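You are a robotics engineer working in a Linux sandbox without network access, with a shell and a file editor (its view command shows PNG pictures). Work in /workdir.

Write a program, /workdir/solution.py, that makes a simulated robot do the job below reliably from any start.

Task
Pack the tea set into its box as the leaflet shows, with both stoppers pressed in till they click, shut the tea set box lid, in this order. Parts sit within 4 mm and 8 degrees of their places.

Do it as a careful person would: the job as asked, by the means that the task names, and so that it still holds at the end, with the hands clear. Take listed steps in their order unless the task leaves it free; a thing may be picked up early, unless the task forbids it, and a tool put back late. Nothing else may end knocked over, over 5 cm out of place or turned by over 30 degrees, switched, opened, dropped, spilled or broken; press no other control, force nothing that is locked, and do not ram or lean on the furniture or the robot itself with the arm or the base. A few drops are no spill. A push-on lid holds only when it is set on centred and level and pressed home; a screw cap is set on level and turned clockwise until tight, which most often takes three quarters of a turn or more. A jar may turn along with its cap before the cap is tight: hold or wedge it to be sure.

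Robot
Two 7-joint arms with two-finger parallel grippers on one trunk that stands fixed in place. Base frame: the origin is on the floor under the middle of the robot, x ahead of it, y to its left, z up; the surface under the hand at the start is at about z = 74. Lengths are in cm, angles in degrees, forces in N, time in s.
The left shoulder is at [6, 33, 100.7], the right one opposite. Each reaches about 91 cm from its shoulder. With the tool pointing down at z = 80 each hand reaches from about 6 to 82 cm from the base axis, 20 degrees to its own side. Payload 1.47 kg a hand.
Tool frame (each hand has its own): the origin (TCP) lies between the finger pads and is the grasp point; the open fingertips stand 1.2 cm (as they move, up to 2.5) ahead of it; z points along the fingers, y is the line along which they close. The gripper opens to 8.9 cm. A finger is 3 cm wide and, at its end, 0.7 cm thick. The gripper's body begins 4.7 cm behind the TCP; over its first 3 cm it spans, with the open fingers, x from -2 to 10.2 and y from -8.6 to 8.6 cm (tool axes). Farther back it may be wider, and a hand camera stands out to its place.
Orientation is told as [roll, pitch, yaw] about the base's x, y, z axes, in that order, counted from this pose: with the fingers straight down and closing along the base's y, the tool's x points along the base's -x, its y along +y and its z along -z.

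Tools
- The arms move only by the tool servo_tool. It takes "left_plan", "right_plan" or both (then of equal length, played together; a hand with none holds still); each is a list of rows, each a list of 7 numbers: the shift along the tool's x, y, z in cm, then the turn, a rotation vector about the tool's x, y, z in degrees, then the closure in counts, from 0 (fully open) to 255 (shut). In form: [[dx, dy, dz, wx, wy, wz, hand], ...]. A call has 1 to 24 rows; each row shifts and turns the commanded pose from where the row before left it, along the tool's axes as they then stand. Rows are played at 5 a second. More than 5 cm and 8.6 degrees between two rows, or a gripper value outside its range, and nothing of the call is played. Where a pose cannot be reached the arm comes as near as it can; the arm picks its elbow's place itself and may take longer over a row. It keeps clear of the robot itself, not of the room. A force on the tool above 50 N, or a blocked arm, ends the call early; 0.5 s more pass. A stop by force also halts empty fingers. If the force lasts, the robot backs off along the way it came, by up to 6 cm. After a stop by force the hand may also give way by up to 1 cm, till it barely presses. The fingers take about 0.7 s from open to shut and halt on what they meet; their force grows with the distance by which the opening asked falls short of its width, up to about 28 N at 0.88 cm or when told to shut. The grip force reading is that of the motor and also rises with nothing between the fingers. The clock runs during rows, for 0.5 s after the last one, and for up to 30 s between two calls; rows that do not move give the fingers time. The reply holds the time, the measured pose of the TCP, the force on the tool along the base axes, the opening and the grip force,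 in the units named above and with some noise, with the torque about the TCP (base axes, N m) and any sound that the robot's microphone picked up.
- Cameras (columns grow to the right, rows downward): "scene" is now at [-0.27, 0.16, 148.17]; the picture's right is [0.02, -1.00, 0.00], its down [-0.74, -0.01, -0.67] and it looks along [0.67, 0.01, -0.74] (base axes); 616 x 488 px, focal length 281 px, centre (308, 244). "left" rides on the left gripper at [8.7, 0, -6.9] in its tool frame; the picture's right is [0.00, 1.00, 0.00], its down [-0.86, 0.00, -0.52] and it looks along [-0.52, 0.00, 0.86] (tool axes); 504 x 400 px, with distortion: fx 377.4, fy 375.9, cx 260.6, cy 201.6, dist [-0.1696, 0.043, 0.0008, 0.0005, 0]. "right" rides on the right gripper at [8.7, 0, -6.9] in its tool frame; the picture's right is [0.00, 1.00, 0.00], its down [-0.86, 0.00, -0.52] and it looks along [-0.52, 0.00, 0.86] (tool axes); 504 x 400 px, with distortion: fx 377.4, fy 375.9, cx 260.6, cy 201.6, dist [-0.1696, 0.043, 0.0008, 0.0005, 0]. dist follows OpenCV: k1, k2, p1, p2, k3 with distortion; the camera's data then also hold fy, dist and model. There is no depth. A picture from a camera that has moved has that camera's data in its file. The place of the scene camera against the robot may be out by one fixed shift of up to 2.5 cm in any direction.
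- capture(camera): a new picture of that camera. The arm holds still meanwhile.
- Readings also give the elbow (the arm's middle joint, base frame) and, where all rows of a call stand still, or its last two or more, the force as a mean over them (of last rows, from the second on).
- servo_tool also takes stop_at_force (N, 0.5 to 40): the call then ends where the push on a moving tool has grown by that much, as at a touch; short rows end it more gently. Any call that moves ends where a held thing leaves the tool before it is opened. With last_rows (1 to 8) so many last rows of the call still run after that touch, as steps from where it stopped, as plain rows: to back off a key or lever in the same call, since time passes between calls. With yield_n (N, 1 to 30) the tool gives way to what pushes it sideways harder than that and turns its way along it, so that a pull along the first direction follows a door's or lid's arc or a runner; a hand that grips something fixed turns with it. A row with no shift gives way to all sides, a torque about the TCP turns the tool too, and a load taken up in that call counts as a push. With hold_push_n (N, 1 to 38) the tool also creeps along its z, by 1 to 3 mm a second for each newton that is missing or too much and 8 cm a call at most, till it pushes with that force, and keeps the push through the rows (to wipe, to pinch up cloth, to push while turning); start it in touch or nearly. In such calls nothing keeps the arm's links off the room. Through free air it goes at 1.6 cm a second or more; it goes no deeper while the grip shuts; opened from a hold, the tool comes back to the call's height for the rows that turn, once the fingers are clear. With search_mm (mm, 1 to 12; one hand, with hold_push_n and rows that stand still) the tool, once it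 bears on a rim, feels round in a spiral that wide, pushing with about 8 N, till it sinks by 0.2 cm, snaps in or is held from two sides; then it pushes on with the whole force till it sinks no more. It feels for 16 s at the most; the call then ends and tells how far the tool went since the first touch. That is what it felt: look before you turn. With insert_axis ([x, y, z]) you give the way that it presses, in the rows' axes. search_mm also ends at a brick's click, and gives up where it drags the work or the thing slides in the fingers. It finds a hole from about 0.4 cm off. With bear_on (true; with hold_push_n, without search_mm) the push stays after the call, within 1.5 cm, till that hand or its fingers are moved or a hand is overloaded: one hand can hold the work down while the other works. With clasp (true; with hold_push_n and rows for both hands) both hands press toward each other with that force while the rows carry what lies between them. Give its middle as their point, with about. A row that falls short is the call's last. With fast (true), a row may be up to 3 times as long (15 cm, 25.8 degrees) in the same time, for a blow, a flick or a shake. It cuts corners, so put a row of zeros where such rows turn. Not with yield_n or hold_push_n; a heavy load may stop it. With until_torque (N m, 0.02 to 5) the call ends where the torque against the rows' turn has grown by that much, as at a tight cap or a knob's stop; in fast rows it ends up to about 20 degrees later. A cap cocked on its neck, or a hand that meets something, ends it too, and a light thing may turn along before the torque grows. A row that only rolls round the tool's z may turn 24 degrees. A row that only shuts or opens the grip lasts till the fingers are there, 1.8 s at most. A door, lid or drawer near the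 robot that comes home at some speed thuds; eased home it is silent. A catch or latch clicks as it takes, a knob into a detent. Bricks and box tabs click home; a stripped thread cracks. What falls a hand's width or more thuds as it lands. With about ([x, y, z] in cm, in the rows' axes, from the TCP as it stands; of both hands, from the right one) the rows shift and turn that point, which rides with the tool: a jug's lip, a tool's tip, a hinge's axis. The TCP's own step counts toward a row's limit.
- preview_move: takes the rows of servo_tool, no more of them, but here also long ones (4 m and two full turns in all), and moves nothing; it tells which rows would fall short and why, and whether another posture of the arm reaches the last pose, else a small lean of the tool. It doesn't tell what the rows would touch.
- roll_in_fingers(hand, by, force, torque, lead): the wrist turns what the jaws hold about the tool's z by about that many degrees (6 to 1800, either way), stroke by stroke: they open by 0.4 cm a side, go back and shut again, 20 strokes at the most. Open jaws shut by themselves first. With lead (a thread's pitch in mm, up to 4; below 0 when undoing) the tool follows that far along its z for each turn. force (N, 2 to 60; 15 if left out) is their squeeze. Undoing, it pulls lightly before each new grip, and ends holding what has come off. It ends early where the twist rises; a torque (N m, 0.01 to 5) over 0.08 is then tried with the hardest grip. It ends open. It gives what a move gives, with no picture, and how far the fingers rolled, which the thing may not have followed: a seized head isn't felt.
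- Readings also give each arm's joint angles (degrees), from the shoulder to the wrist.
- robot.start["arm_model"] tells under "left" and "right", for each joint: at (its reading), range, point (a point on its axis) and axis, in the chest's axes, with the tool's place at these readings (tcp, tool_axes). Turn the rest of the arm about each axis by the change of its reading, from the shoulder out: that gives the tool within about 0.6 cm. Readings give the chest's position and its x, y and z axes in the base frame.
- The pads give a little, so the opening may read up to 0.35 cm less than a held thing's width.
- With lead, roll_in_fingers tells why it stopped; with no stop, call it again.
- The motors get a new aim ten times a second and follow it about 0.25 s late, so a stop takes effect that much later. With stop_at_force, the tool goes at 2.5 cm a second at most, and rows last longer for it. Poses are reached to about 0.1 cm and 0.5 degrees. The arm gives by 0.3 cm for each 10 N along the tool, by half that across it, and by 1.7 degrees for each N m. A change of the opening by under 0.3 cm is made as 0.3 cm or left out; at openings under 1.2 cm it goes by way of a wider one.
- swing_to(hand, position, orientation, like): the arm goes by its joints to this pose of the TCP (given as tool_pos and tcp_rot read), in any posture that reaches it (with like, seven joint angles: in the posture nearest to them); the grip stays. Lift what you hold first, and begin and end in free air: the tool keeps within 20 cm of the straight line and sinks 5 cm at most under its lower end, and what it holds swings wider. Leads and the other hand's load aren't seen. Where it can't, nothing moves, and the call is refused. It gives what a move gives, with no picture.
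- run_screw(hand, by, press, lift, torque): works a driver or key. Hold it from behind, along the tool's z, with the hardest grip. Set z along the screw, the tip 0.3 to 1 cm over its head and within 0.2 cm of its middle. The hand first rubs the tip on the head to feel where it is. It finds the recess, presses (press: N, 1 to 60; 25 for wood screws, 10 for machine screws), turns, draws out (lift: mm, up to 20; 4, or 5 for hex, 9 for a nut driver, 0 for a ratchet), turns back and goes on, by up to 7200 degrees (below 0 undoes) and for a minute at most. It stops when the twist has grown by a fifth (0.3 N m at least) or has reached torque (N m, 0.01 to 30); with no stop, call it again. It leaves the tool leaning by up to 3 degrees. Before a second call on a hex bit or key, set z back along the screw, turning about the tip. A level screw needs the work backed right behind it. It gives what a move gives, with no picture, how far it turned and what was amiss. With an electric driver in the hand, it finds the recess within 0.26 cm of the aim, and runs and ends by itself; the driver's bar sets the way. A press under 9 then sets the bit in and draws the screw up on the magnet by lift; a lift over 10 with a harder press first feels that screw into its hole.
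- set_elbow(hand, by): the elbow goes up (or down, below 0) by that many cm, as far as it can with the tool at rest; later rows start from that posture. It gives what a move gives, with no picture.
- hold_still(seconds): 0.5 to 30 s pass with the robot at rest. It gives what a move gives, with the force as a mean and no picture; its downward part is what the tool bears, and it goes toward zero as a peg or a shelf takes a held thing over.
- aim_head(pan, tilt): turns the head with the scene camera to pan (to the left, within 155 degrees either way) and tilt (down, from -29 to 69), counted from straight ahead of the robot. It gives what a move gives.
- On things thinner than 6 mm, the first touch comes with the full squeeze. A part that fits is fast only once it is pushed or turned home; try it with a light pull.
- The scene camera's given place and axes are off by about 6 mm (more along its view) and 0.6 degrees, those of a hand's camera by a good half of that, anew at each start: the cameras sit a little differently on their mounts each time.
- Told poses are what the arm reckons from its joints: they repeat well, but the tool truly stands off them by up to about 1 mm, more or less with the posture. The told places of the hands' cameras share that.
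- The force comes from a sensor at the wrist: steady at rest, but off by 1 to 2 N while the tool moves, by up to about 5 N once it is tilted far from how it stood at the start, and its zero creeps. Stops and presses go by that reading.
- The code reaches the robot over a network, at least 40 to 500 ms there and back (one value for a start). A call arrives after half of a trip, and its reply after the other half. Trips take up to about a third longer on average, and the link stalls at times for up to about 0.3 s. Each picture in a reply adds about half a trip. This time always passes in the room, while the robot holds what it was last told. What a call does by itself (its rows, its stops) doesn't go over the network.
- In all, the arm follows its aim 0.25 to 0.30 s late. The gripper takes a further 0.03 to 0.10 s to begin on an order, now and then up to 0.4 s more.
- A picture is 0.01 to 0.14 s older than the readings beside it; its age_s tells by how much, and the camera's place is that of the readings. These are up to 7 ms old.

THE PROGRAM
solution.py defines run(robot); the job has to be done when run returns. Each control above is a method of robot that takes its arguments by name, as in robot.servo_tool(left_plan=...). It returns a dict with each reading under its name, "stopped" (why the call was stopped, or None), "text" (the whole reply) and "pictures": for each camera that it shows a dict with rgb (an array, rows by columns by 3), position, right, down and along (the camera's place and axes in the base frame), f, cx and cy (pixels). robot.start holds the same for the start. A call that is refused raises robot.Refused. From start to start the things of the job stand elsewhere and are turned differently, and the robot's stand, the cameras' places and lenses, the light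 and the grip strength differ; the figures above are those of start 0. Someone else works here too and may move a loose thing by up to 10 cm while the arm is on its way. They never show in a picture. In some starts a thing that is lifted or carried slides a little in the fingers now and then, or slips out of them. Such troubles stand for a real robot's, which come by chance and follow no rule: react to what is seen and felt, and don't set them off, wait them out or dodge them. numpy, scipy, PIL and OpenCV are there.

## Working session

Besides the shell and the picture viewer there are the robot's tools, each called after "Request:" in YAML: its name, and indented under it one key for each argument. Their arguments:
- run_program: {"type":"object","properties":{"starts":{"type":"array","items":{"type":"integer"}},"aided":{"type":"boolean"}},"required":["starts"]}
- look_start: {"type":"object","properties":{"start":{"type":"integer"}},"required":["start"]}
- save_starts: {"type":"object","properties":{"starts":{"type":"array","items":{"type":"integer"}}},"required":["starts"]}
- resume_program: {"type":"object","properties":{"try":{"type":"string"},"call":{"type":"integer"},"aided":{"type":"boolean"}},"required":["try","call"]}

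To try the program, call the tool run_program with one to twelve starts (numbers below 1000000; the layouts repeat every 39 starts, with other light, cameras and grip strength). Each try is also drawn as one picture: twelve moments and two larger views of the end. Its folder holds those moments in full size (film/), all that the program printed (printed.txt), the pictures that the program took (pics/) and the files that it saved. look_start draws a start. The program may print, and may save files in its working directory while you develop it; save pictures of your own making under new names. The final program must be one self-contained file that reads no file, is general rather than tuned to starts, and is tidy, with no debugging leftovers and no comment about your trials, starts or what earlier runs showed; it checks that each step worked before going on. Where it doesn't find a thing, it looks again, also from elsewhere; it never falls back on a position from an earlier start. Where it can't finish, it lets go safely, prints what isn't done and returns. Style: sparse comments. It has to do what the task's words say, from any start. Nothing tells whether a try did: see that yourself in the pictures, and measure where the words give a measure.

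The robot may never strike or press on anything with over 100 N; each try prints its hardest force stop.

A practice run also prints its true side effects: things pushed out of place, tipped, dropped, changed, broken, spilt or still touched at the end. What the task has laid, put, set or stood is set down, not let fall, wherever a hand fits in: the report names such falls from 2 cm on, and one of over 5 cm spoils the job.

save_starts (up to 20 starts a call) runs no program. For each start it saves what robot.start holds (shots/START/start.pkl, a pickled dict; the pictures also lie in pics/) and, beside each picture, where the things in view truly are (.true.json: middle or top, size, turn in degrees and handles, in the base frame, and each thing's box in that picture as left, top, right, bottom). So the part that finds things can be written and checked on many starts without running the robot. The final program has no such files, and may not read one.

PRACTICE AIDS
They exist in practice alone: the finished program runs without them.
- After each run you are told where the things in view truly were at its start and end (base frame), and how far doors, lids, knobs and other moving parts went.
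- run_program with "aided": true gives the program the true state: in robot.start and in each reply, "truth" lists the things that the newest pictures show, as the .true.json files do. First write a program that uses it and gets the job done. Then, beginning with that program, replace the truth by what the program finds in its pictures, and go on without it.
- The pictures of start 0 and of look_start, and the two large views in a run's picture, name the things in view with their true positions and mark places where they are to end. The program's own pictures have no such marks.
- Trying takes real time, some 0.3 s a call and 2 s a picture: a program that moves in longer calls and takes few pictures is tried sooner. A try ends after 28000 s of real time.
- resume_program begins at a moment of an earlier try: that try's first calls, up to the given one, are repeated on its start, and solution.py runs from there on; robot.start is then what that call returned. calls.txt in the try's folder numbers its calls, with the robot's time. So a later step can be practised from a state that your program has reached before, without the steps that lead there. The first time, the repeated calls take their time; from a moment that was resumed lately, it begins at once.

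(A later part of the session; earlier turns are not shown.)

Request:
run_program:
  starts: [159,160,165,166,167,168,169,170,171,172]
  aided: true

```text
start 159: the program ran to its end; ended at 607 s after 394 calls; force stops 0; side effects: none; picture: runs/052_start159/film.png
truly, at the start (base frame, cm): tea set box middle [70.0, 4.5, 75.8], turned -94.0 degrees; celadon pot middle [86.0, 35.2, 76.4], turned -88.0 degrees; celadon pot lid middle [68.9, 29.1, 75.4], turned -174.0 degrees; celadon pitcher middle [72.2, -20.6, 76.6], turned 83.0 degrees; celadon strainer middle [78.0, -40.3, 75.2], turned -128.0 degrees; small caddy middle [74.1, 38.5, 76.5], turned -108.0 degrees; small caddy middle [51.4, -30.0, 76.5], turned -132.0 degrees; celadon cup middle [51.5, 43.2, 75.5], turned 24.0 degrees; celadon cup middle [75.5, 30.0, 75.5], turned 177.0 degrees; celadon cup middle [48.0, 27.4, 75.5], turned 100.0 degrees; celadon cup middle [55.6, -20.2, 75.5], turned 75.0 degrees; celadon cup middle [73.2, -29.4, 75.5], turned -53.0 degrees; celadon cup middle [61.8, -34.0, 75.5], turned 179.0 degrees; clay tea pet middle [64.6, 42.2, 75.4], turned 24.0 degrees; clay lid rest middle [52.8, -40.8, 75.3], turned 54.0 degrees; bamboo scoop middle [81.9, -28.5, 74.7], turned -92.0 degrees
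truly, at the end (base frame, cm): tea set box middle [70.0, 4.6, 75.8], turned -94.0 degrees; celadon pot middle [76.1, 7.9, 77.2], turned -94.0 degrees; celadon pot lid middle [76.0, 7.1, 80.0], turned -94.0 degrees; celadon pitcher middle [75.5, -1.9, 77.4], turned -94.0 degrees; celadon strainer middle [75.6, -1.9, 80.2], turned -117.0 degrees; small caddy middle [76.8, 17.7, 77.3], turned -143.0 degrees; small caddy middle [75.1, -9.4, 77.3], turned -135.0 degrees; celadon cup middle [63.5, 13.9, 77.4], turned 35.0 degrees; celadon cup middle [63.1, 8.0, 77.4], turned -172.0 degrees; celadon cup middle [62.3, -3.7, 77.4], turned 71.0 degrees; celadon cup middle [62.6, 2.1, 77.4], turned -110.0 degrees; bamboo scoop middle [68.7, 4.1, 77.5], turned -94.0 degrees; caddy stopper middle [76.8, 17.7, 80.1], turned 90.0 degrees; caddy stopper middle [75.1, -9.4, 80.1], turned 129.0 degrees; tea set box lid middle [69.9, 4.6, 81.1], turned to -0.0 degrees (shut 0.0, open 108.0)
truly, parts that move: tea set box lid turns from 0 (shut) to 108 (open) degrees: -0 at the start, -0 to -0 on the way, -0 at the end
[76] Setback: no grip for the pitcher
[394] The tea set is packed and the lid is shut.
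calls 394 pics 78 cpu 53

start 160: the program ran to its end; ended at 581 s after 374 calls; force stops 0; side effects: none; picture: runs/052_start160/film.png
truly, at the start (base frame, cm): tea set box middle [66.1, -5.8, 75.8], turned -91.0 degrees; celadon pot middle [86.5, 33.0, 76.4], turned -74.0 degrees; celadon pot lid middle [78.0, 18.8, 75.4], turned 164.0 degrees; celadon pitcher middle [70.7, -31.9, 76.6], turned -111.0 degrees; celadon strainer middle [71.8, -51.6, 75.2], turned 21.0 degrees; small caddy middle [61.6, 36.6, 76.5], turned -82.0 degrees; small caddy middle [68.7, -41.6, 76.5], turned 152.0 degrees; celadon cup middle [50.6, 20.1, 75.5], turned 129.0 degrees; celadon cup middle [61.9, 28.9, 75.5], turned 85.0 degrees; celadon cup middle [50.3, 29.5, 75.5], turned 12.0 degrees; celadon cup middle [49.2, -3.6, 75.5], turned 33.0 degrees; celadon cup middle [58.0, -30.0, 75.5], turned 86.0 degrees; celadon cup middle [49.4, -49.2, 75.5], turned 125.0 degrees; clay tea pet middle [77.4, 30.3, 75.4], turned -179.0 degrees; clay lid rest middle [61.3, -51.6, 75.3], turned 86.0 degrees; bamboo scoop middle [81.5, -42.0, 74.7], turned 108.0 degrees
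truly, at the end (base frame, cm): tea set box middle [66.1, -5.8, 75.8], turned -91.0 degrees; celadon pot middle [72.1, -2.2, 77.2], turned -94.0 degrees; celadon pitcher middle [72.1, -12.1, 77.4], turned -90.0 degrees; celadon strainer middle [72.1, -12.1, 80.2], turned 20.0 degrees; small caddy middle [72.0, -19.5, 77.3], turned -178.0 degrees; celadon cup middle [59.0, -8.6, 77.4], turned 84.0 degrees; celadon cup middle [59.1, -2.8, 77.4], turned 26.0 degrees; celadon cup middle [58.9, -20.5, 77.4], turned 86.0 degrees; clay lid rest middle [65.1, -17.8, 77.5], turned 86.0 degrees; bamboo scoop middle [64.8, -6.2, 77.5], turned 89.0 degrees; caddy stopper middle [72.0, -19.5, 80.1], turned 93.0 degrees; tea set box lid middle [66.1, -5.8, 81.1], turned to -0.0 degrees (shut 0.0, open 108.0)
truly, parts that move: tea set box lid turns from 0 (shut) to 108 (open) degrees: -0 at the start, -0 to -0 on the way, -0 at the end
[374] The tea set is packed and the lid is shut.
calls 374 pics 74 cpu 48

start 165: the program ran to its end; ended at 740 s after 439 calls; force stops 0; side effects: none; picture: runs/052_start165/film.png
truly, at the start (base frame, cm): tea set box middle [57.5, 14.1, 75.8], turned -84.0 degrees; celadon pot middle [69.9, 49.6, 76.4], turned -159.0 degrees; celadon pot lid middle [48.7, 38.5, 75.4], turned 166.0 degrees; celadon pitcher middle [62.3, -10.3, 76.6], turned -85.0 degrees; celadon strainer middle [55.5, -34.0, 75.2], turned -69.0 degrees; small caddy middle [39.0, 30.7, 76.5], turned 64.0 degrees; small caddy middle [58.3, -18.5, 76.5], turned 2.0 degrees; celadon cup middle [40.2, 41.1, 75.5], turned 11.0 degrees; celadon cup middle [39.7, 21.0, 75.5], turned 81.0 degrees; celadon cup middle [79.5, 34.6, 75.5], turned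 -143.0 degrees; celadon cup middle [38.3, -6.0, 75.5], turned -56.0 degrees; celadon cup middle [53.7, -10.7, 75.5], turned 103.0 degrees; celadon cup middle [40.1, 7.9, 75.5], turned 90.0 degrees; clay tea pet middle [56.2, 43.4, 75.4], turned -117.0 degrees; clay lid rest middle [48.6, -18.4, 75.3], turned 151.0 degrees; bamboo scoop middle [70.3, -24.4, 74.7], turned 96.0 degrees
truly, at the end (base frame, cm): tea set box middle [57.5, 14.2, 75.8], turned -84.0 degrees; celadon pot middle [63.3, 18.2, 77.2], turned -84.0 degrees; celadon pot lid middle [63.2, 17.7, 80.0], turned -83.0 degrees; celadon pitcher middle [64.1, 8.7, 77.4], turned -84.0 degrees; celadon strainer middle [64.2, 8.9, 80.2], turned -77.0 degrees; small caddy middle [62.2, 28.3, 77.3], turned 71.0 degrees; small caddy middle [65.0, 1.3, 77.3], turned 8.0 degrees; celadon cup middle [50.8, 10.5, 77.4], turned 18.0 degrees; celadon cup middle [49.6, 22.2, 77.4], turned -3.0 degrees; celadon cup middle [50.2, 16.4, 77.4], turned -51.0 degrees; celadon cup middle [51.4, 4.7, 77.4], turned 110.0 degrees; bamboo scoop middle [56.3, 13.6, 77.5], turned 96.0 degrees; caddy stopper middle [62.2, 28.3, 80.1], turned -55.0 degrees; caddy stopper middle [65.0, 1.3, 80.1], turned -119.0 degrees; tea set box lid middle [57.5, 14.2, 81.1], turned to -0.0 degrees (shut 0.0, open 108.0); cup box middle [45.5, -44.5, 76.2], turned -87.0 degrees
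truly, parts that move: tea set box lid turns from 0 (shut) to 108 (open) degrees: -0 at the start, -0 to -0 on the way, -0 at the end
[124] Setback: the left hand did not arrive: stopped (left hand): the held thing left the tool; the commanded pose is now the measured one
[439] The tea set is packed and the lid is shut.
calls 439 pics 88 cpu 65

start 166: the program ran to its end; ended at 780 s after 434 calls; force stops 0; side effects: none; picture: runs/052_start166/film.png
truly, at the start (base frame, cm): tea set box middle [51.8, 8.2, 75.8], turned -91.0 degrees; celadon pot middle [66.0, 42.2, 76.4], turned -90.0 degrees; celadon pot lid middle [55.6, 35.1, 75.4], turned 72.0 degrees; celadon pitcher middle [64.2, -16.9, 76.6], turned 23.0 degrees; celadon strainer middle [61.0, -30.3, 75.2], turned 63.0 degrees; small caddy middle [81.2, 39.2, 76.5], turned 156.0 degrees; small caddy middle [58.6, -40.0, 76.5], turned 7.0 degrees; celadon cup middle [48.6, 33.2, 75.5], turned 86.0 degrees; celadon cup middle [57.6, 46.4, 75.5], turned 107.0 degrees; celadon cup middle [40.0, 35.2, 75.5], turned 169.0 degrees; celadon cup middle [50.1, -17.3, 75.5], turned 73.0 degrees; celadon cup middle [42.0, -26.9, 75.5], turned -68.0 degrees; celadon cup middle [40.9, -18.7, 75.5], turned 8.0 degrees; clay lid rest middle [52.5, -32.7, 75.3], turned 48.0 degrees; bamboo scoop middle [74.2, -15.0, 74.7], turned 85.0 degrees; caddy stopper middle [66.1, 31.2, 75.1], turned 87.0 degrees
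truly, at the end (base frame, cm): tea set box middle [51.9, 8.1, 75.8], turned -91.0 degrees; celadon pot middle [57.9, 11.6, 77.2], turned -92.0 degrees; celadon pot lid middle [58.0, 10.9, 80.0], turned -92.0 degrees; celadon pitcher middle [57.8, 1.9, 77.4], turned -94.0 degrees; celadon strainer middle [57.9, 1.8, 80.2], turned 75.0 degrees; small caddy middle [58.3, 21.7, 77.3], turned -160.0 degrees; small caddy middle [57.7, -5.7, 77.3], turned 6.0 degrees; celadon cup middle [45.1, 17.1, 77.4], turned -179.0 degrees; celadon cup middle [44.9, 11.2, 77.4], turned -177.0 degrees; celadon cup middle [44.7, -0.5, 77.4], turned -69.0 degrees; celadon cup middle [44.9, 5.4, 77.4], turned 6.0 degrees; clay tea pet middle [51.3, 20.1, 77.6], turned 179.0 degrees; bamboo scoop middle [50.6, 7.6, 77.5], turned 89.0 degrees; caddy stopper middle [58.3, 21.7, 80.1], turned 55.0 degrees; caddy stopper middle [57.7, -5.7, 80.1], turned 99.0 degrees; tea set box lid middle [51.8, 8.1, 81.1], turned to -0.0 degrees (shut 0.0, open 108.0)
truly, parts that move: tea set box lid turns from 0 (shut) to 108 (open) degrees: -0 at the start, -0 to -0 on the way, -0 at the end
[434] The tea set is packed and the lid is shut.
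calls 434 pics 82 cpu 70

start 167: the program ran to its end; ended at 719 s after 389 calls; force stops 0; side effects: none; picture: runs/052_start167/film.png
truly, at the start (base frame, cm): tea set box middle [65.5, 3.0, 75.8], turned -95.0 degrees; celadon pot middle [70.2, 39.4, 76.4], turned 163.0 degrees; celadon pot lid middle [46.1, 8.2, 75.4], turned 92.0 degrees; celadon pitcher middle [70.8, -25.9, 76.6], turned -101.0 degrees; celadon strainer middle [74.6, -38.1, 75.2], turned -146.0 degrees; small caddy middle [44.7, 38.4, 76.5], turned 50.0 degrees; small caddy middle [53.3, -24.1, 76.5], turned 0.0 degrees; celadon cup middle [52.2, 27.3, 75.5], turned -125.0 degrees; celadon cup middle [58.7, 40.2, 75.5], turned 121.0 degrees; celadon cup middle [43.6, 28.8, 75.5], turned -160.0 degrees; celadon cup middle [43.3, -22.8, 75.5], turned -167.0 degrees; celadon cup middle [53.8, -31.3, 75.5], turned 175.0 degrees; celadon cup middle [45.5, -5.3, 75.5], turned -76.0 degrees; clay tea pet middle [71.6, 28.7, 75.4], turned -25.0 degrees; clay lid rest middle [53.4, -39.4, 75.3], turned -178.0 degrees; bamboo scoop middle [77.6, -23.9, 74.7], turned -93.0 degrees
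truly, at the end (base frame, cm): tea set box middle [65.5, 2.9, 75.8], turned -95.0 degrees; celadon pot middle [71.8, 6.2, 77.2], turned -95.0 degrees; celadon pot lid middle [71.7, 5.6, 80.0], turned -94.0 degrees; celadon pitcher middle [70.8, -3.7, 77.4], turned -95.0 degrees; celadon strainer middle [70.9, -3.6, 80.2], turned -138.0 degrees; small caddy middle [72.9, 16.0, 77.3], turned 14.0 degrees; small caddy middle [70.3, -11.2, 77.3], turned 9.0 degrees; celadon cup middle [59.3, 12.4, 77.4], turned -116.0 degrees; celadon cup middle [58.2, 0.7, 77.4], turned 115.0 degrees; celadon cup middle [58.7, 6.4, 77.4], turned -167.0 degrees; celadon cup middle [57.7, -5.2, 77.4], turned 169.0 degrees; celadon cup middle [59.8, 18.2, 77.4], turned -81.0 degrees; bamboo scoop middle [64.1, 2.5, 77.5], turned -95.0 degrees; caddy stopper middle [72.9, 16.0, 80.1], turned -3.0 degrees; caddy stopper middle [70.3, -11.2, 80.1], turned -100.0 degrees; tea set box lid middle [65.4, 3.0, 81.1], turned to -0.0 degrees (shut 0.0, open 108.0)
truly, parts that move: tea set box lid turns from 0 (shut) to 108 (open) degrees: -0 at the start, -0 to -0 on the way, -0 at the end
[88] Setback: the pitcher is not where it was seen
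[389] The tea set is packed and the lid is shut.
calls 389 pics 78 cpu 55

start 168: the program ran to its end; ended at 794 s after 425 calls; force stops 0; side effects: none; picture: runs/052_start168/film.png
truly, at the start (base frame, cm): tea set box middle [54.8, -5.7, 75.8], turned -91.0 degrees; celadon pot middle [67.3, 28.3, 76.4], turned 92.0 degrees; celadon pitcher middle [70.6, -48.8, 76.6], turned 6.0 degrees; celadon strainer middle [63.3, -38.9, 75.2], turned -108.0 degrees; small caddy middle [49.7, -38.8, 76.5], turned 112.0 degrees; celadon cup middle [53.6, 22.9, 75.5], turned 157.0 degrees; celadon cup middle [37.9, -4.5, 75.5], turned -124.0 degrees; celadon cup middle [40.4, 22.3, 75.5], turned 177.0 degrees; celadon cup middle [51.3, -53.7, 75.5], turned 14.0 degrees; celadon cup middle [39.6, -47.7, 75.5], turned 127.0 degrees; celadon cup middle [50.4, -30.1, 75.5], turned 88.0 degrees; clay tea pet middle [39.3, 11.2, 75.4], turned -176.0 degrees; clay lid rest middle [40.7, -36.2, 75.3], turned -156.0 degrees; bamboo scoop middle [73.0, -35.5, 74.7], turned -93.0 degrees; caddy stopper middle [40.5, 33.7, 75.1], turned 21.0 degrees; caddy stopper middle [62.1, -49.9, 75.1], turned 42.0 degrees
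truly, at the end (base frame, cm): tea set box middle [54.9, -5.6, 75.8], turned -91.0 degrees; celadon pot middle [60.9, -2.1, 77.2], turned -90.0 degrees; celadon pot lid middle [60.8, -2.8, 80.0], turned -91.0 degrees; celadon pitcher middle [60.7, -11.8, 77.4], turned -92.0 degrees; celadon strainer middle [60.8, -11.9, 80.2], turned -108.0 degrees; celadon cup middle [48.0, 3.3, 77.4], turned -50.0 degrees; celadon cup middle [47.7, -2.6, 77.4], turned -168.0 degrees; clay tea pet middle [54.3, 6.4, 77.6], turned 179.0 degrees; clay lid rest middle [53.7, -17.7, 77.5], turned -157.0 degrees; bamboo scoop middle [53.5, -6.1, 77.5], turned -91.0 degrees; tea set box lid middle [54.8, -5.6, 81.1], turned to -0.0 degrees (shut 0.0, open 108.0); cup box middle [45.5, -64.5, 76.2], turned -87.0 degrees
truly, parts that move: tea set box lid turns from 0 (shut) to 108 (open) degrees: -0 at the start, -0 to -0 on the way, -0 at the end
[80] Setback: the black caddy is not where it was seen
[425] The tea set is packed and the lid is shut.
calls 425 pics 80 cpu 76

start 169: the program ran to its end; ended at 649 s after 407 calls; force stops 0; side effects: none; picture: runs/052_start169/film.png
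truly, at the start (base frame, cm): tea set box middle [58.4, -3.2, 75.8], turned -88.0 degrees; celadon pot middle [62.8, 26.0, 76.4], turned 127.0 degrees; celadon pot lid middle [73.1, 35.6, 75.4], turned -26.0 degrees; celadon pitcher middle [55.1, -37.3, 76.6], turned -1.0 degrees; celadon strainer middle [61.1, -49.7, 75.2], turned 83.0 degrees; small caddy middle [75.3, 26.0, 76.5], turned -67.0 degrees; small caddy middle [70.2, -49.7, 76.5], turned 99.0 degrees; celadon cup middle [40.9, 9.7, 75.5], turned 159.0 degrees; celadon cup middle [47.3, 33.0, 75.5], turned -134.0 degrees; celadon cup middle [43.4, 22.3, 75.5], turned 107.0 degrees; celadon cup middle [42.7, -31.0, 75.5], turned 150.0 degrees; celadon cup middle [41.6, -22.4, 75.5], turned -7.0 degrees; celadon cup middle [43.1, -42.6, 75.5], turned 19.0 degrees; clay tea pet middle [52.7, 19.7, 75.4], turned 161.0 degrees; clay lid rest middle [54.1, -27.3, 75.3], turned -159.0 degrees; bamboo scoop middle [69.0, -37.5, 74.7], turned -100.0 degrees
truly, at the end (base frame, cm): tea set box middle [58.5, -3.2, 75.8], turned -88.0 degrees; celadon pot middle [64.3, 0.7, 77.2], turned -87.0 degrees; celadon pot lid middle [64.3, -0.1, 80.0], turned -88.0 degrees; celadon pitcher middle [64.7, -9.1, 77.4], turned -88.0 degrees; celadon strainer middle [64.8, -9.1, 80.2], turned 85.0 degrees; small caddy middle [64.2, 10.8, 77.3], turned -96.0 degrees; small caddy middle [65.0, -16.6, 77.3], turned 102.0 degrees; clay lid rest middle [58.1, -15.2, 77.5], turned -156.0 degrees; bamboo scoop middle [57.2, -3.7, 77.5], turned -88.0 degrees; caddy stopper middle [64.2, 10.8, 80.1], turned 9.0 degrees; caddy stopper middle [65.0, -16.6, 80.1], turned 166.0 degrees; tea set box lid middle [58.4, -3.2, 81.1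], turned to -0.0 degrees (shut 0.0, open 108.0); cup box middle [45.5, -59.5, 76.2], turned -87.0 degrees
truly, parts that move: tea set box lid turns from 0 (shut) to 108 (open) degrees: -0 at the start, -0 to -0 on the way, -0 at the end
[407] The tea set is packed and the lid is shut.
calls 407 pics 78 cpu 72

start 170: the program ran to its end; ended at 784 s after 442 calls; force stops 0; side effects: none; picture: runs/052_start170/film.png
truly, at the start (base frame, cm): tea set box middle [60.0, 14.0, 75.8], turned -90.0 degrees; celadon pot middle [81.3, 32.4, 76.4], turned -18.0 degrees; celadon pot lid middle [64.6, 38.9, 75.4], turned -103.0 degrees; celadon pitcher middle [58.3, -30.5, 76.6], turned 64.0 degrees; celadon strainer middle [79.5, -26.0, 75.2], turned -6.0 degrees; small caddy middle [73.4, 49.0, 76.5], turned -104.0 degrees; small caddy middle [47.0, -27.7, 76.5], turned -89.0 degrees; celadon cup middle [47.6, 39.6, 75.5], turned -77.0 degrees; celadon cup middle [54.5, 49.8, 75.5], turned 134.0 degrees; celadon cup middle [44.1, 23.9, 75.5], turned -5.0 degrees; celadon cup middle [44.3, -4.2, 75.5], turned 11.0 degrees; celadon cup middle [56.1, -20.0, 75.5], turned 73.0 degrees; celadon cup middle [43.2, 7.4, 75.5], turned 14.0 degrees; clay tea pet middle [56.3, 39.5, 75.4], turned -159.0 degrees; clay lid rest middle [62.3, -9.6, 75.3], turned 176.0 degrees; bamboo scoop middle [80.0, -9.2, 74.7], turned -92.0 degrees
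truly, at the end (base frame, cm): tea set box middle [60.1, 14.2, 75.8], turned -90.0 degrees; celadon pot middle [66.0, 17.9, 77.2], turned -90.0 degrees; celadon pot lid middle [66.0, 17.2, 80.0], turned -88.0 degrees; celadon pitcher middle [66.2, 8.1, 77.4], turned -89.0 degrees; celadon strainer middle [66.2, 8.2, 80.2], turned 10.0 degrees; small caddy middle [66.2, 27.9, 77.3], turned -133.0 degrees; small caddy middle [66.3, 0.5, 77.3], turned -89.0 degrees; celadon cup middle [53.0, 17.0, 77.4], turned -76.0 degrees; celadon cup middle [53.0, 11.2, 77.4], turned 135.0 degrees; celadon cup middle [53.1, 5.3, 77.4], turned -79.0 degrees; celadon cup middle [52.9, 22.9, 77.4], turned -15.0 degrees; bamboo scoop middle [58.9, 13.6, 77.5], turned 91.0 degrees; caddy stopper middle [66.2, 27.9, 80.1], turned 41.0 degrees; caddy stopper middle [66.3, 0.5, 80.1], turned 7.0 degrees; tea set box lid middle [60.1, 14.2, 81.1], turned to -0.0 degrees (shut 0.0, open 108.0); cup box middle [50.5, -44.5, 76.2], turned -87.0 degrees
truly, parts that move: tea set box lid turns from 0 (shut) to 108 (open) degrees: -0 at the start, -0 to -0 on the way, -0 at the end
[442] The tea set is packed and the lid is shut.
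calls 442 pics 82 cpu 77

start 171: the program ran to its end; ended at 1096 s after 593 calls; force stops 0; side effects: none; picture: runs/052_start171/film.png
truly, at the start (base frame, cm): tea set box middle [71.9, 11.3, 75.8], turned 1.0 degrees; celadon pot middle [60.8, 35.7, 76.4], turned 95.0 degrees; celadon pot lid middle [46.4, 14.5, 75.4], turned -75.0 degrees; celadon pitcher middle [41.0, -35.7, 76.6], turned -74.0 degrees; celadon strainer middle [62.1, -34.7, 75.2], turned 93.0 degrees; small caddy middle [44.4, 37.3, 76.5], turned 51.0 degrees; small caddy middle [59.8, -45.4, 76.5], turned -51.0 degrees; celadon cup middle [36.7, 8.9, 75.5], turned 135.0 degrees; celadon cup middle [35.7, 40.5, 75.5], turned -112.0 degrees; celadon cup middle [34.6, 32.7, 75.5], turned -9.0 degrees; celadon cup middle [49.6, -6.3, 75.5], turned -54.0 degrees; celadon cup middle [45.4, -24.7, 75.5], turned 138.0 degrees; celadon cup middle [36.9, -25.1, 75.5], turned 81.0 degrees; clay lid rest middle [34.3, -17.2, 75.3], turned -112.0 degrees; bamboo scoop middle [68.7, -11.2, 74.7], turned 43.0 degrees; caddy stopper middle [42.9, 21.4, 75.1], turned -24.0 degrees
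truly, at the end (base frame, cm): tea set box middle [72.0, 10.9, 75.8], turned 1.0 degrees; celadon pot middle [68.3, 16.8, 77.2], turned 2.0 degrees; celadon pot lid middle [68.9, 16.8, 80.0], turned 2.0 degrees; small caddy middle [58.2, 16.5, 77.3], turned 53.0 degrees; tea set box lid middle [72.0, 10.9, 81.1], turned to -0.0 degrees (shut 0.0, open 108.0); cup box middle [40.5, -54.5, 76.2], turned -87.0 degrees; tea brick middle [50.0, -54.5, 75.3], turned -87.0 degrees
truly, parts that move: tea set box lid turns from 0 (shut) to 108 (open) degrees: -0 at the start, -0 to -0 on the way, -0 at the end
[592] The tea set is packed and the lid is shut.
calls 592 pics 115 cpu 86

start 172: the program ran to its end; ended at 1163 s after 673 calls; force stops 0; side effects: gs stopper0 on the floor; picture: runs/052_start172/film.png
truly, at the start (base frame, cm): tea set box middle [50.0, -1.0, 75.8], turned -90.0 degrees; celadon pot middle [68.7, 24.3, 76.4], turned -87.0 degrees; celadon pot lid middle [57.2, 22.7, 75.4], turned 92.0 degrees; celadon pitcher middle [70.6, -20.2, 76.6], turned 17.0 degrees; celadon strainer middle [55.4, -25.1, 75.2], turned 97.0 degrees; small caddy middle [50.0, 36.4, 76.5], turned 163.0 degrees; small caddy middle [47.8, -41.9, 76.5], turned -89.0 degrees; celadon cup middle [43.7, 24.1, 75.5], turned -126.0 degrees; celadon cup middle [31.8, 13.1, 75.5], turned 57.0 degrees; celadon cup middle [34.8, 22.7, 75.5], turned 134.0 degrees; celadon cup middle [39.5, -37.2, 75.5], turned 153.0 degrees; celadon cup middle [38.4, -27.1, 75.5], turned 80.0 degrees; celadon cup middle [52.1, -33.4, 75.5], turned 22.0 degrees; clay tea pet middle [33.8, 34.5, 75.4], turned -34.0 degrees; clay lid rest middle [34.3, -13.0, 75.3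], turned -40.0 degrees; bamboo scoop middle [65.1, -33.5, 74.7], turned -73.0 degrees
truly, at the end (base frame, cm): tea set box middle [50.2, -0.9, 75.8], turned -90.0 degrees; celadon pot middle [56.2, 2.8, 77.2], turned -90.0 degrees; celadon pot lid middle [57.2, 22.7, 75.4], turned 92.0 degrees; celadon pitcher middle [56.2, -7.0, 77.4], turned -90.0 degrees; celadon strainer middle [55.4, -25.1, 75.2], turned 97.0 degrees; small caddy middle [56.2, 12.7, 77.3], turned 165.0 degrees; small caddy middle [56.2, -14.6, 77.3], turned -90.0 degrees; celadon cup middle [43.7, 24.1, 75.5], turned -126.0 degrees; celadon cup middle [31.8, 13.1, 75.5], turned 57.0 degrees; celadon cup middle [34.8, 22.7, 75.5], turned 134.0 degrees; celadon cup middle [39.5, -37.2, 75.5], turned 153.0 degrees; celadon cup middle [38.4, -27.1, 75.5], turned 80.0 degrees; celadon cup middle [52.1, -33.4, 75.5], turned 22.0 degrees; clay tea pet middle [33.8, 34.5, 75.4], turned -34.0 degrees; clay lid rest middle [34.3, -13.0, 75.3], turned -40.0 degrees; bamboo scoop middle [65.1, -33.5, 74.7], turned -73.0 degrees
[225] Setback: the black stopper does not go into its place
[280] Setback: the black stopper does not go into its place
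[327] Setback: the black stopper slipped out of the fingers
[556] Setback: no black stopper was found
aborted
calls 673 pics 150 cpu 123
```

```bash
cd /workdir/dev; cat tr.sh; sh tr.sh 052_start172 160 230 200
```

```text
#!/bin/sh
# tr.sh RUN FROM TO [width]
awk -v a=$2 -v b=$3 '{ if ($1 ~ /^[0-9]+$/) n=$1; if (n>=a && n<=b) print }' /workdir/runs/$1/trace.txt | sed -E 's/ J \[[^]]*\]//; s/ M \[[^]]*\]//; s/  +/ /g; s/np.float64//g; s/array//g; s/\[ /[/g; s/ \]/]/g; s/stopped in row/STOP row/; s/[a-z_]+>([a-z_]+>[a-z_]+>[a-z_]+)/\1/' | cut -c1-${4:-190}
160 PIC 35 right reach_for>look>look
 judge [('white stopper', 1.0, 1.0, [-0.01, 0.01])]
 ## reach_for ('white stopper', ([66.11, -46.64, 74.]), 0, 'right', ([65.69, -46.53, 77.71, -15. , 12.]), ([55.69, -14.72, 82.73, 0.06, 12.]), (0.0), None)
161 282 r take>align>line 3 [65.68 -46.61 80.74] [-0.1 11.9 165.2] F [0. -0.6 0.1] o 5.28 0.0 
162 284 r pack>take>line 8 [65.71 -46.59 77.77] [-0.1 11.9 165.2] F [0.2 -0.2 -0.2] o 5.28 0.1 
163 286 r pack>take>grip 1 [65.71 -46.59 77.78] [-0.1 11.9 165.2] F [0.2 -0.5 0.] o 3.95 25.6 
164 288 r pack>take>line 5 [65.7 -46.57 81.73] [-0.1 11.9 165.2] F [0.1 -0.6 -0.5] o 3.95 25.3 
165 290 r carry>go>swing 0 [53.04 -22.22 85.89] [0.1 11.8 -179.3] F [0.1 -0.4 -0.3] o 3.95 25.2 
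166 292 r carry>go>swing 0 [55.67 -14.83 86.71] [-0.2 11.9 -179.9] F [0.1 -0.4 0.] o 3.95 25.2 
167 PIC 36 right sight_load>look>look
 sight_load white stopper agree 0.89 d [-0. 0.02 -0.04] rot [-0. 1.55 -0.]
 <genexpr> white stopper agree 0.96 d [0.01 0.03 0.] rot [0.01 0.33 0.]
 <genexpr> white stopper agree 0.98 d [0. 0.01 0.] rot [-0. 0.18 -0.]
 <genexpr> white stopper agree 0.91 d [-0.02 0.02 0.27] rot [0. 0.65 -0.]
 <genexpr> white stopper agree 0.56 d [-0.06 -0.01 0.05] rot [-0.01 0.37 -0.]
 <genexpr> white stopper agree 0.64 d [-0.02 0.03 0.1] rot [0.03 0.19 0.]
 settle box agree 0.93 d [-0.1 0.02 -0.05] rot [0. 0. -0.26]
168 294 r put>align>line 4 [55.75 -14.64 84.24] [-0.1 12.2 -179.9] F [0.3 -0.4 -0.1] o 3.95 25.1 
169 295 r put>feel_down>line 6 [55.66 -14.63 83.21] [-0.1 12.2 -179.9] F [0.2 -0.5 -0.1] o 3.95 25.8 
 ## feel_down (None, (0.02))
170 298 r put>press_home>line 16 [55.69 -14.6 82.79] [-0.3 12.5 -179.9] F [0. -0.4 0.9] o 3.95 24.9 heard: snap STOP row 9 (right hand): the force on the tool changed by as much as was asked; the 
171 299 r release>let_go>grip 1 [55.69 -14.68 82.81] [-0.3 12.5 -179.9] F [0.3 -0.3 0.] o 5.25 0.0 
172 301 r release>let_go>line 5 [55.64 -14.71 86.84] [0.2 12.5 -179.8] F [0.4 -0.3 -0.5] o 5.25 0.0 
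173 PIC 37 right sits_well>look>look
 settle box agree 0.97 d [-0. 0. -0.] rot [0. 0. 0.]
 measure white stopper agree 0.89 d [-0.04 -0.03 -0.03] rot [0.77 0.49 -0.]
 ## sits_well ('white stopper', True, ([-0.04, -0.03, -0.03, 0.77, 0.49, -0.]), None)
174 304 r park>go>swing 0 [28.04 -48.03 111.96] [0.1 9.9 169.9] F [0. -0.1 -0.1] o 5.25 0.2 
175 305 l travel>go>grip 1 [28. 48.01 111.98] [-0.2 10.1 -170.1] F [-0.1 -0.7 0.3] o 5.28 0.1 
176 308 l travel>go>swing 0 [68.48 34.12 81.69] [0. 12. -164.9] F [-0.2 -0.3 0.5] o 5.28 0.0 
177 PIC 38 left reach_for>look>look
 judge [('black stopper', 0.63, 1.0, [0.14, -0.0])]
 ## reach_for ('black stopper', ([69.02, 34.22, 74.]), 0, 'left', ([68.61, 34.11, 77.71, 15. , 12.]), ([55.74, 12.75, 82.67, -0.19, 12.]), (0.0), None)
178 309 l take>align>line 2 [68.62 34.12 80.7] [0. 12. -164.9] F [-0.1 -0.7 0.3] o 5.28 0.1 
179 311 l pack>take>line 7 [68.59 34.11 77.69] [0. 12. -164.9] F [0. -0.4 0.2] o 5.28 0.0 
180 313 l pack>take>grip 1 [68.58 34.11 77.69] [0. 12. -164.9] F [0. -0.4 0.1] o 3.93 25.5 
181 315 l pack>take>line 6 [68.56 34.14 81.65] [0. 12. -164.9] F [-0.2 -0.6 0.] o 3.93 25.6 
182 317 l carry>go>swing 0 [60.25 26.85 84.76] [0.1 11.9 -169.1] F [-0.1 -0.9 0.2] o 3.93 25.4 
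183 319 l carry>go>swing 0 [51.83 14.16 88.56] [-0.1 12.1 -178.3] F [-0.1 -0.4 -0.1] o 3.93 25.7 
184 321 l carry>go>swing 0 [55.77 12.77 86.66] [-0.1 11.9 179.6] F [-0.2 -0.4 -0.2] o 3.93 25.9 
185 PIC 39 left sight_load>look>look
 sight_load black stopper agree 0.85 d [-0.12 -0.05 -0.2] rot [-0.23 0.67 -0.]
 <genexpr> black stopper agree 0.79 d [-0.02 -0.05 -0.03] rot [-0.06 -0.68 0.]
 <genexpr> black stopper agree 0.83 d [-0.01 -0.01 -0.01] rot [-0.06 -0. 0.]
 <genexpr> black stopper agree 0.74 d [-0.02 0.04 0.06] rot [-0. 0.14 -0.]
 <genexpr> black stopper agree 0.57 d [-0.03 0.05 -0.05] rot [0.04 -0.3 -0.]
 <genexpr> black stopper agree 0.65 d [0.06 -0.03 0.] rot [0.01 0.19 -0.]
 settle box agree 0.99 d [0.14 0.02 0.05] rot [0. 0. 0.2]
186 326 l put>align>line 24 [34.77 4.83 84.71] [0. 11.5 179.7] F [-0.2 -0.3 -0.3] o 3.93 25.6 
187 328 l put>align>line 7 [29.24 2.8 84.21] [-0.1 11.5 179.7] F [-0.2 -0.7 0.1] o 3.93 25.3 
188 330 l put>feel_down>line 6 [29.23 2.78 83.2] [-0.1 11.5 179.7] F [-0.1 -0.4 -0.3] o 3.93 25.4 
 ## feel_down (None, (0.01))
189 334 l put>press_home>line 16 [29.27 2.73 81.12] [0. 11.6 179.7] F [0. -0.6 0.2] o 3.93 25.5 
190 336 l put>press_home>line 7 [29.33 2.77 80.33] [0. 11.5 179.7] F [-0.5 -0.4 0.1] o 3.93 25.5 
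191 338 l put>press_home>line 7 [29.32 2.75 79.52] [0. 11.5 179.7] F [-0.1 -0.5 -0.2] o 3.93 25.4 
192 340 l pack>put>line 9 [29.33 2.73 86.72] [0.1 11.1 -179.8] F [-0.2 -0.4 0.] o 3.93 26.0 
193 PIC 40 left sight_load>look>look
 sight_load black stopper agree 0.90 d [-0.09 -0. -0.07] rot [-0.06 3.47 -0.]
 <genexpr> black stopper agree 0.90 d [-0.05 -0. 0.] rot [-0.02 2.46 0.]
 <genexpr> black stopper agree 0.90 d [-0.01 0. -0.01] rot [-0.01 0.04 -0.]
 <genexpr> black stopper agree 0.77 d [-0.1 0.01 0.08] rot [0.02 -1.49 0.]
 <genexpr> black stopper agree 0.66 d [0.07 -0.03 0.04] rot [-0.03 3.67 0.]
 <genexpr> black stopper agree 0.83 d [0.03 0. 0.01] rot [0.05 1.3 0.]
194 342 l put>align>line 4 [29.27 2.74 84.2] [0.4 13.9 -179.7] F [-0.3 -0.3 -0.2] o 3.93 25.8 
195 344 l put>feel_down>line 6 [29.29 2.82 83.16] [0.4 13.9 -179.7] F [-0.4 -0.5 -0.2] o 3.93 25.4 
 ## feel_down (None, (-0.01))
196 348 l put>press_home>line 16 [29.26 2.8 80.92] [0.4 13.9 -179.7] F [-0.4 -0.4 -0.2] o 3.93 25.3 
197 350 l put>press_home>line 6 [29.27 2.82 80.25] [0.3 13.9 179.8] F [-0.1 -0.5 0.2] o 3.93 25.4 
198 352 l put>press_home>line 6 [29.26 2.81 79.5] [0.4 13.8 179.8] F [-0.2 -0.8 0.] o 3.93 25.3 
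199 354 l pack>put>line 9 [29.29 2.84 86.67] [0.4 13.9 179.8] F [-0.2 -0.5 0.] o 3.93 25.5 
200 PIC 41 left sight_load>look>look
 sight_load black stopper agree 0.72 d [-0.05 0. -0.04] rot [-0.19 -2.1 -0.]
 <genexpr> black stopper agree 0.88 d [0.02 -0.01 -0.02] rot [-0.01 0.28 -0.]
 <genexpr> black stopper agree 0.70 d [-0.01 -0. 0.] rot [-0.02 -0.55 -0.]
 <genexpr> black stopper agree 0.78 d [-0.06 0.01 0.05] rot [0.02 0.23 0.]
 <genexpr> black stopper agree 0.78 d [0.05 -0.03 -0.] rot [-0.02 -1.32 0.]
 <genexpr> black stopper agree 0.73 d [0.12 -0.03 0.02] rot [0.01 3.23 -0.]
201 356 l put>align>line 4 [29.22 2.87 84.16] [0.3 14.2 179.8] F [-0.7 -0.6 -0.2] o 3.93 25.8 
202 357 l put>feel_down>line 5 [29.24 2.84 83.14] [0.2 14.2 179.8] F [0. -0.8 -0.2] o 3.93 25.5 
 ## feel_down (None, (-0.04))
203 361 l put>press_home>line 15 [29.27 2.89 80.86] [0.3 14.2 179.8] F [-0.4 -1. -0.2] o 3.93 25.7 
204 363 l put>press_home>line 5 [29.27 2.89 80.13] [0.3 14.2 179.8] F [-0.2 -0.5 0.] o 3.93 25.4 
205 364 l put>press_home>line 5 [29.24 2.89 79.36] [0.3 14.2 179.8] F [-0.5 -0.7 0.3] o 3.93 26.0 
206 367 l pack>put>line 9 [29.19 2.9 86.56] [0.3 14.3 179.8] F [-0.2 -0.8 0.] o 3.93 25.7 
207 PIC 42 left sight_load>look>look
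 sight_load black stopper agree 0.79 d [-0.15 0.02 -0.07] rot [-0.08 -2.91 0.]
 <genexpr> black stopper agree 0.89 d [-0.02 0.02 -0.] rot [-0.01 0.48 0.]
 <genexpr> black stopper agree 0.91 d [-0.03 -0.01 -0.] rot [0.03 -1.1 0.]
 <genexpr> black stopper agree 0.87 d [-0.07 0.03 0.05] rot [-0. 0.78 0.]
 <genexpr> black stopper agree 0.80 d [0.11 -0.03 -0.08] rot [-0.02 3.5 0.]
 <genexpr> black stopper agree 0.71 d [0.07 -0.01 0.01] rot [-0.01 1.94 0.]
208 368 l put>align>line 4 [29.17 2.91 84.01] [0.2 14.7 179.8] F [-0.4 -0.7 0.] o 3.93 24.8 
209 369 l pack>put>align 1 [29.18 2.91 84.04] [0.2 14.7 179.9] F [-0.3 -0.7 0.1] o 3.93 25.6 
210 370 l put>align>line 2 [29.29 2.78 84.23] [0.2 14.7 179.9] F [-0.4 -0.8 -0.1] o 3.93 25.0 
211 372 l put>feel_down>line 6 [29.34 2.78 83.16] [0.2 14.7 179.9] F [-0.3 -0.6 -0.3] o 3.93 25.5 
 ## feel_down (None, (-0.02))
212 376 l put>press_home>line 16 [29.27 2.79 81.14] [0.2 14.7 179.9] F [0. -0.6 0.1] o 3.93 25.0 
213 378 l put>press_home>line 7 [29.3 2.76 80.34] [0.2 14.7 179.9] F [-0.4 -0.7 -0.3] o 3.93 25.4 
214 380 l put>press_home>line 7 [29.38 2.78 79.6] [0.2 14.7 179.9] F [-0.4 -0.6 -0.2] o 3.93 25.6 
215 382 l pack>put>line 9 [29.32 2.8 86.8] [-0.2 14.2 179.7] F [-0.5 -0.8 -0.1] o 3.93 25.0 
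216 PIC 43 left sight_load>look>look
 sight_load black stopper agree 0.76 d [-0.03 0.01 0.] rot [-0.22 -2.17 -0.]
 <genexpr> black stopper agree 0.87 d [-0. -0.01 -0.01] rot [-0.01 -0.06 0.]
 <genexpr> black stopper agree 0.93 d [0.03 -0.02 -0.01] rot [0.01 1.72 -0.]
 <genexpr> black stopper agree 0.87 d [-0.05 0.01 0.07] rot [0.02 0.54 0.]
 <genexpr> black stopper agree 0.82 d [0.12 -0.02 -0.06] rot [0.01 2.37 -0.]
 <genexpr> black stopper agree 0.69 d [0.1 -0.03 0.05] rot [-0. 2.97 -0.]
 settle box agree 0.97 d [-0.08 -0.01 0.] rot [0. 0. 0.06]
217 384 l put>align>line 4 [29.36 2.85 84.27] [0.2 14.2 179.8] F [-0.5 -0.6 -0.1] o 3.93 25.8 
218 385 l pack>put>align 1 [29.37 2.82 84.3] [0.2 14.2 179.8] F [-0.5 -0.7 -0.3] o 3.93 25.4 
219 386 l put>align>line 2 [29.28 2.72 84.25] [-0.4 14.7 179.7] F [-0.3 -0.8 0.] o 3.93 25.3 
220 388 l put>feel_down>line 6 [29.24 2.72 83.2] [-0.4 14.7 179.7] F [-0.4 -0.9 -0.1] o 3.93 25.6 
 ## feel_down (None, (0.01))
221 392 l put>press_home>line 16 [29.19 2.74 81.01] [-0.4 14.7 179.7] F [-0.6 -0.5 0.2] o 3.93 25.2 
222 394 l put>press_home>line 6 [29.12 2.66 80.23] [-0.3 14.7 179.7] F [-0.5 -0.8 0.1] o 3.93 25.5 
223 395 l put>press_home>line 6 [29.18 2.67 79.55] [-0.4 14.7 179.7] F [-0.2 -0.9 -0.3] o 3.93 25.4 
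224 398 l pack>put>line 9 [29.09 2.64 86.8] [-0.3 14.7 179.7] F [-0.4 -0.4 0.2] o 3.93 25.9 
225 399 l put>give_way>line 2 [29. 2.5 86.75] [-0.3 14.7 179.7] F [-0.4 -0.5 0.2] o 3.93 25.7 
!! Setback: the black stopper does not go into its place
226 401 l recover>go>swing 0 [59.32 25.47 84.44] [-0.1 12. -159.1] F [-0.2 -0.7 -0.1] o 3.93 25.6 
227 403 l recover>go>swing 0 [68.56 34.03 81.69] [0.1 11.7 -164.7] F [-0.7 -0.5 -0.4] o 3.93 26.2 
228 405 l recover>set_down>line 4 [68.6 34.1 79.26] [0.2 12.1 -164.7] F [-0.2 -0.9 0.] o 3.93 25.6 
229 407 l recover>set_down>line 8 [68.6 34.09 77.71] [0.2 12.1 -164.7] F [-0.2 -0.7 0.] o 3.93 25.5 
230 408 l release>let_go>grip 1 [68.6 34.09 77.72] [0.2 12.1 -164.7] F [-0.2 -0.8 0.1] o 5.2 0.0 
```

```bash
cd /workdir/dev; ./py fin.py 052 2>&1 | cut -c1-260 | head -30; cat v1.py
```

```text
052_start159 78 unseen [] worst 0.22 
052_start160 74 unseen [] worst 0.41 pot lid@73 [ 0.23 -0.33  0.06] y-2 t0
052_start165 88 unseen [] worst 0.41 pot@87 [0.37 0.18 0.02] y0 t0
052_start166 82 unseen ['white stopper'] worst 0.18 
052_start167 78 unseen [] worst 0.28 
052_start168 80 unseen [] worst 0.19 
052_start169 78 unseen [] worst 0.18 
052_start170 82 unseen [] worst 0.20 
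052_start171 115 unseen ['white stopper'] worst 0.25 
052_start172 150 unseen ['white stopper', 'black stopper', 'strainer', 'pot lid', 'lid rest', 'scoop', 'tea pet', 'cup', 'cup', 'cup', 'cup', 'cup', 'cup'] worst 0.10 
from pics import *
import sys
P=pics(sys.argv[1]); k=float(sys.argv[2])
sheet([Canvas(P[int(i)],k).out(i) for i in sys.argv[3:]],3 if k<1.3 else 2)
```

```bash
cd /workdir/dev; cat fin.py; grep -n "black caddy" /workdir/runs/052_start172/trace.txt | head -12 | cut -c1-330; grep -n -A3 -B3 "sits_well ('pot" /workdir/runs/052_start165/trace.txt /workdir/runs/052_start160/trace.txt | cut -c1-200 | grep -E "sits_well \(|measure"
```

```text
# last known true state of each packed part against its seat, from the truth beside the pictures
from pics import *
import os,sys
NAMES={'celadon pot':POT,'celadon pot lid':POT_LID,'celadon pitcher':PITCHER,'celadon strainer':STRAINER,'small caddy':WHITE_CADDY,'celadon cup':CUP,'clay tea pet':PET,'clay lid rest':REST,'bamboo scoop':SCOOP,'caddy stopper':WHITE_STOPPER}
BIAS={PET:0.15,SCOOP:-0.08,POT_LID:-0.08}
for run in sorted(glob.glob('/workdir/runs/%s*/pics.pkl'%sys.argv[1]),key=lambda d:int(d.split('start')[1].split('/')[0])):
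    P=pickle.load(open(run,'rb'));last={};w=World()
    for i,p in enumerate(P):
        b=[t for t in p['truth'] if t['name']=='tea set box']
        if not b: continue
        w.box=frame([*b[0]['centre'][:2],74],yaw_of(p['box']))
        for t in p['truth']:
            k=NAMES.get(t['name'])
            if k is None: continue
            for j,s in enumerate(SEATS):
                if s.kind.profile==k.profile:
                    T=w.seat_pose(s);d=(np.array(t['centre'])-apply(T,(-0.75*(k is POT),0,k.height/2+BIAS.get(k,0))))@T[:3,:3]
                    if norm(d)<1.5: last[j]=(i,d,round(wrap(t['yaw']-yaw_of(T),k.period or 1e-9)),t.get('tilt'))
    bad=['%s@%d %s y%d t%s'%(SEATS[j].kind.name,i,d.round(2),y,t) for j,(i,d,y,t) in last.items() if norm(d)>0.3 or abs(y)>4 or t>3]
    print(run.split('/')[-2],len(P),'unseen',[SEATS[j].kind.name for j in range(17) if j not in last],'worst %.2f'%max([norm(v[1]) for v in last.values()] or [0]),' | '.join(bad))
33:  ## note missing white caddy,black caddy,pitcher,pot,white stopper,black stopper,strainer,scoop,tea pet,cup,cup,cup | extra 
34:  ## note missing white caddy,black caddy,pitcher,pot,white stopper,black stopper,strainer,scoop,tea pet,cup,cup,cup | extra 
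35:  ## note missing white caddy,black caddy,pitcher,pot,white stopper,black stopper,strainer,scoop,tea pet,cup,cup | extra 
36:  ## note missing white caddy,black caddy,pitcher,pot,white stopper,black stopper,strainer,scoop,tea pet,cup,cup | extra 
37:  ## note missing white caddy,black caddy,pitcher,pot,white stopper,black stopper,strainer,scoop,tea pet,cup,cup | extra 
38:  ## note missing white caddy,black caddy,pitcher,pot,white stopper,black stopper,strainer,scoop,tea pet,cup,cup | extra 
39:  ## note missing white caddy,black caddy,pitcher,pot,white stopper,black stopper,strainer,scoop,tea pet,cup,cup | extra 
40:  ## note missing white caddy,black caddy,pitcher,pot,white stopper,black stopper,strainer,scoop,tea pet,cup,cup | extra 
43:  ## note missing black caddy,pitcher,pot,black stopper,scoop,tea pet | extra 
47:  ## note missing black caddy,pitcher,pot,black stopper,scoop,tea pet | extra 
50:  ## note missing pitcher,scoop,tea pet | extra black caddy
53:  ## note missing pitcher,scoop,tea pet | extra black caddy
/workdir/runs/052_start165/trace.txt-241-    measure pot agree 0.85 d [ 0.05 -0.    0.  ] rot [-1.15  2.28  0.  ]
/workdir/runs/052_start165/trace.txt:242:  ## sits_well ('pot', True, array([ 0.05, -0.  ,  0.  , -1.12,  2.3 ,  1.72]), ('true', [0.28, 0.1, -0.04], 'yaw', 0, 'tilt', 0, 'box', [-0.01, 0.03]))
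/workdir/runs/052_start165/trace.txt-370-    measure pot lid agree 0.84 d [0.01 0.02 0.13] rot [ 1.87 -2.83 -0.  ]
/workdir/runs/052_start165/trace.txt:371:  ## sits_well ('pot lid', True, array([ 0.01,  0.02,  0.13,  1.83, -2.85,  1.71]), ('true', [0.01, 0.04, 0.03], 'yaw', 1, 'tilt', 0, 'box', [0.07, 0.06]))
/workdir/runs/052_start160/trace.txt-189-    measure pot agree 0.93 d [-0.02 -0.13  0.07] rot [-0.28  0.55 -0.  ]
/workdir/runs/052_start160/trace.txt:190:  ## sits_well ('pot', True, array([-0.02, -0.13,  0.07, -0.3 ,  0.54, -4.39]), ('true', [0.08, -0.14, 0.03], 'yaw', -3, 'tilt', 0, 'box', [-0.0, 0.12]))
/workdir/runs/052_start160/trace.txt-318-    measure pot lid agree 0.70 d [-0.07 -0.1   0.03] rot [ 0.69 -2.02  0.  ]
/workdir/runs/052_start160/trace.txt:319:  ## sits_well ('pot lid', True, array([-0.07, -0.1 ,  0.03,  0.69, -2.02, -0.  ]), ('true', [0.24, -0.33, -0.01], 'yaw', -2, 'tilt', 0, 'box', [0.04, 0.22]))
```

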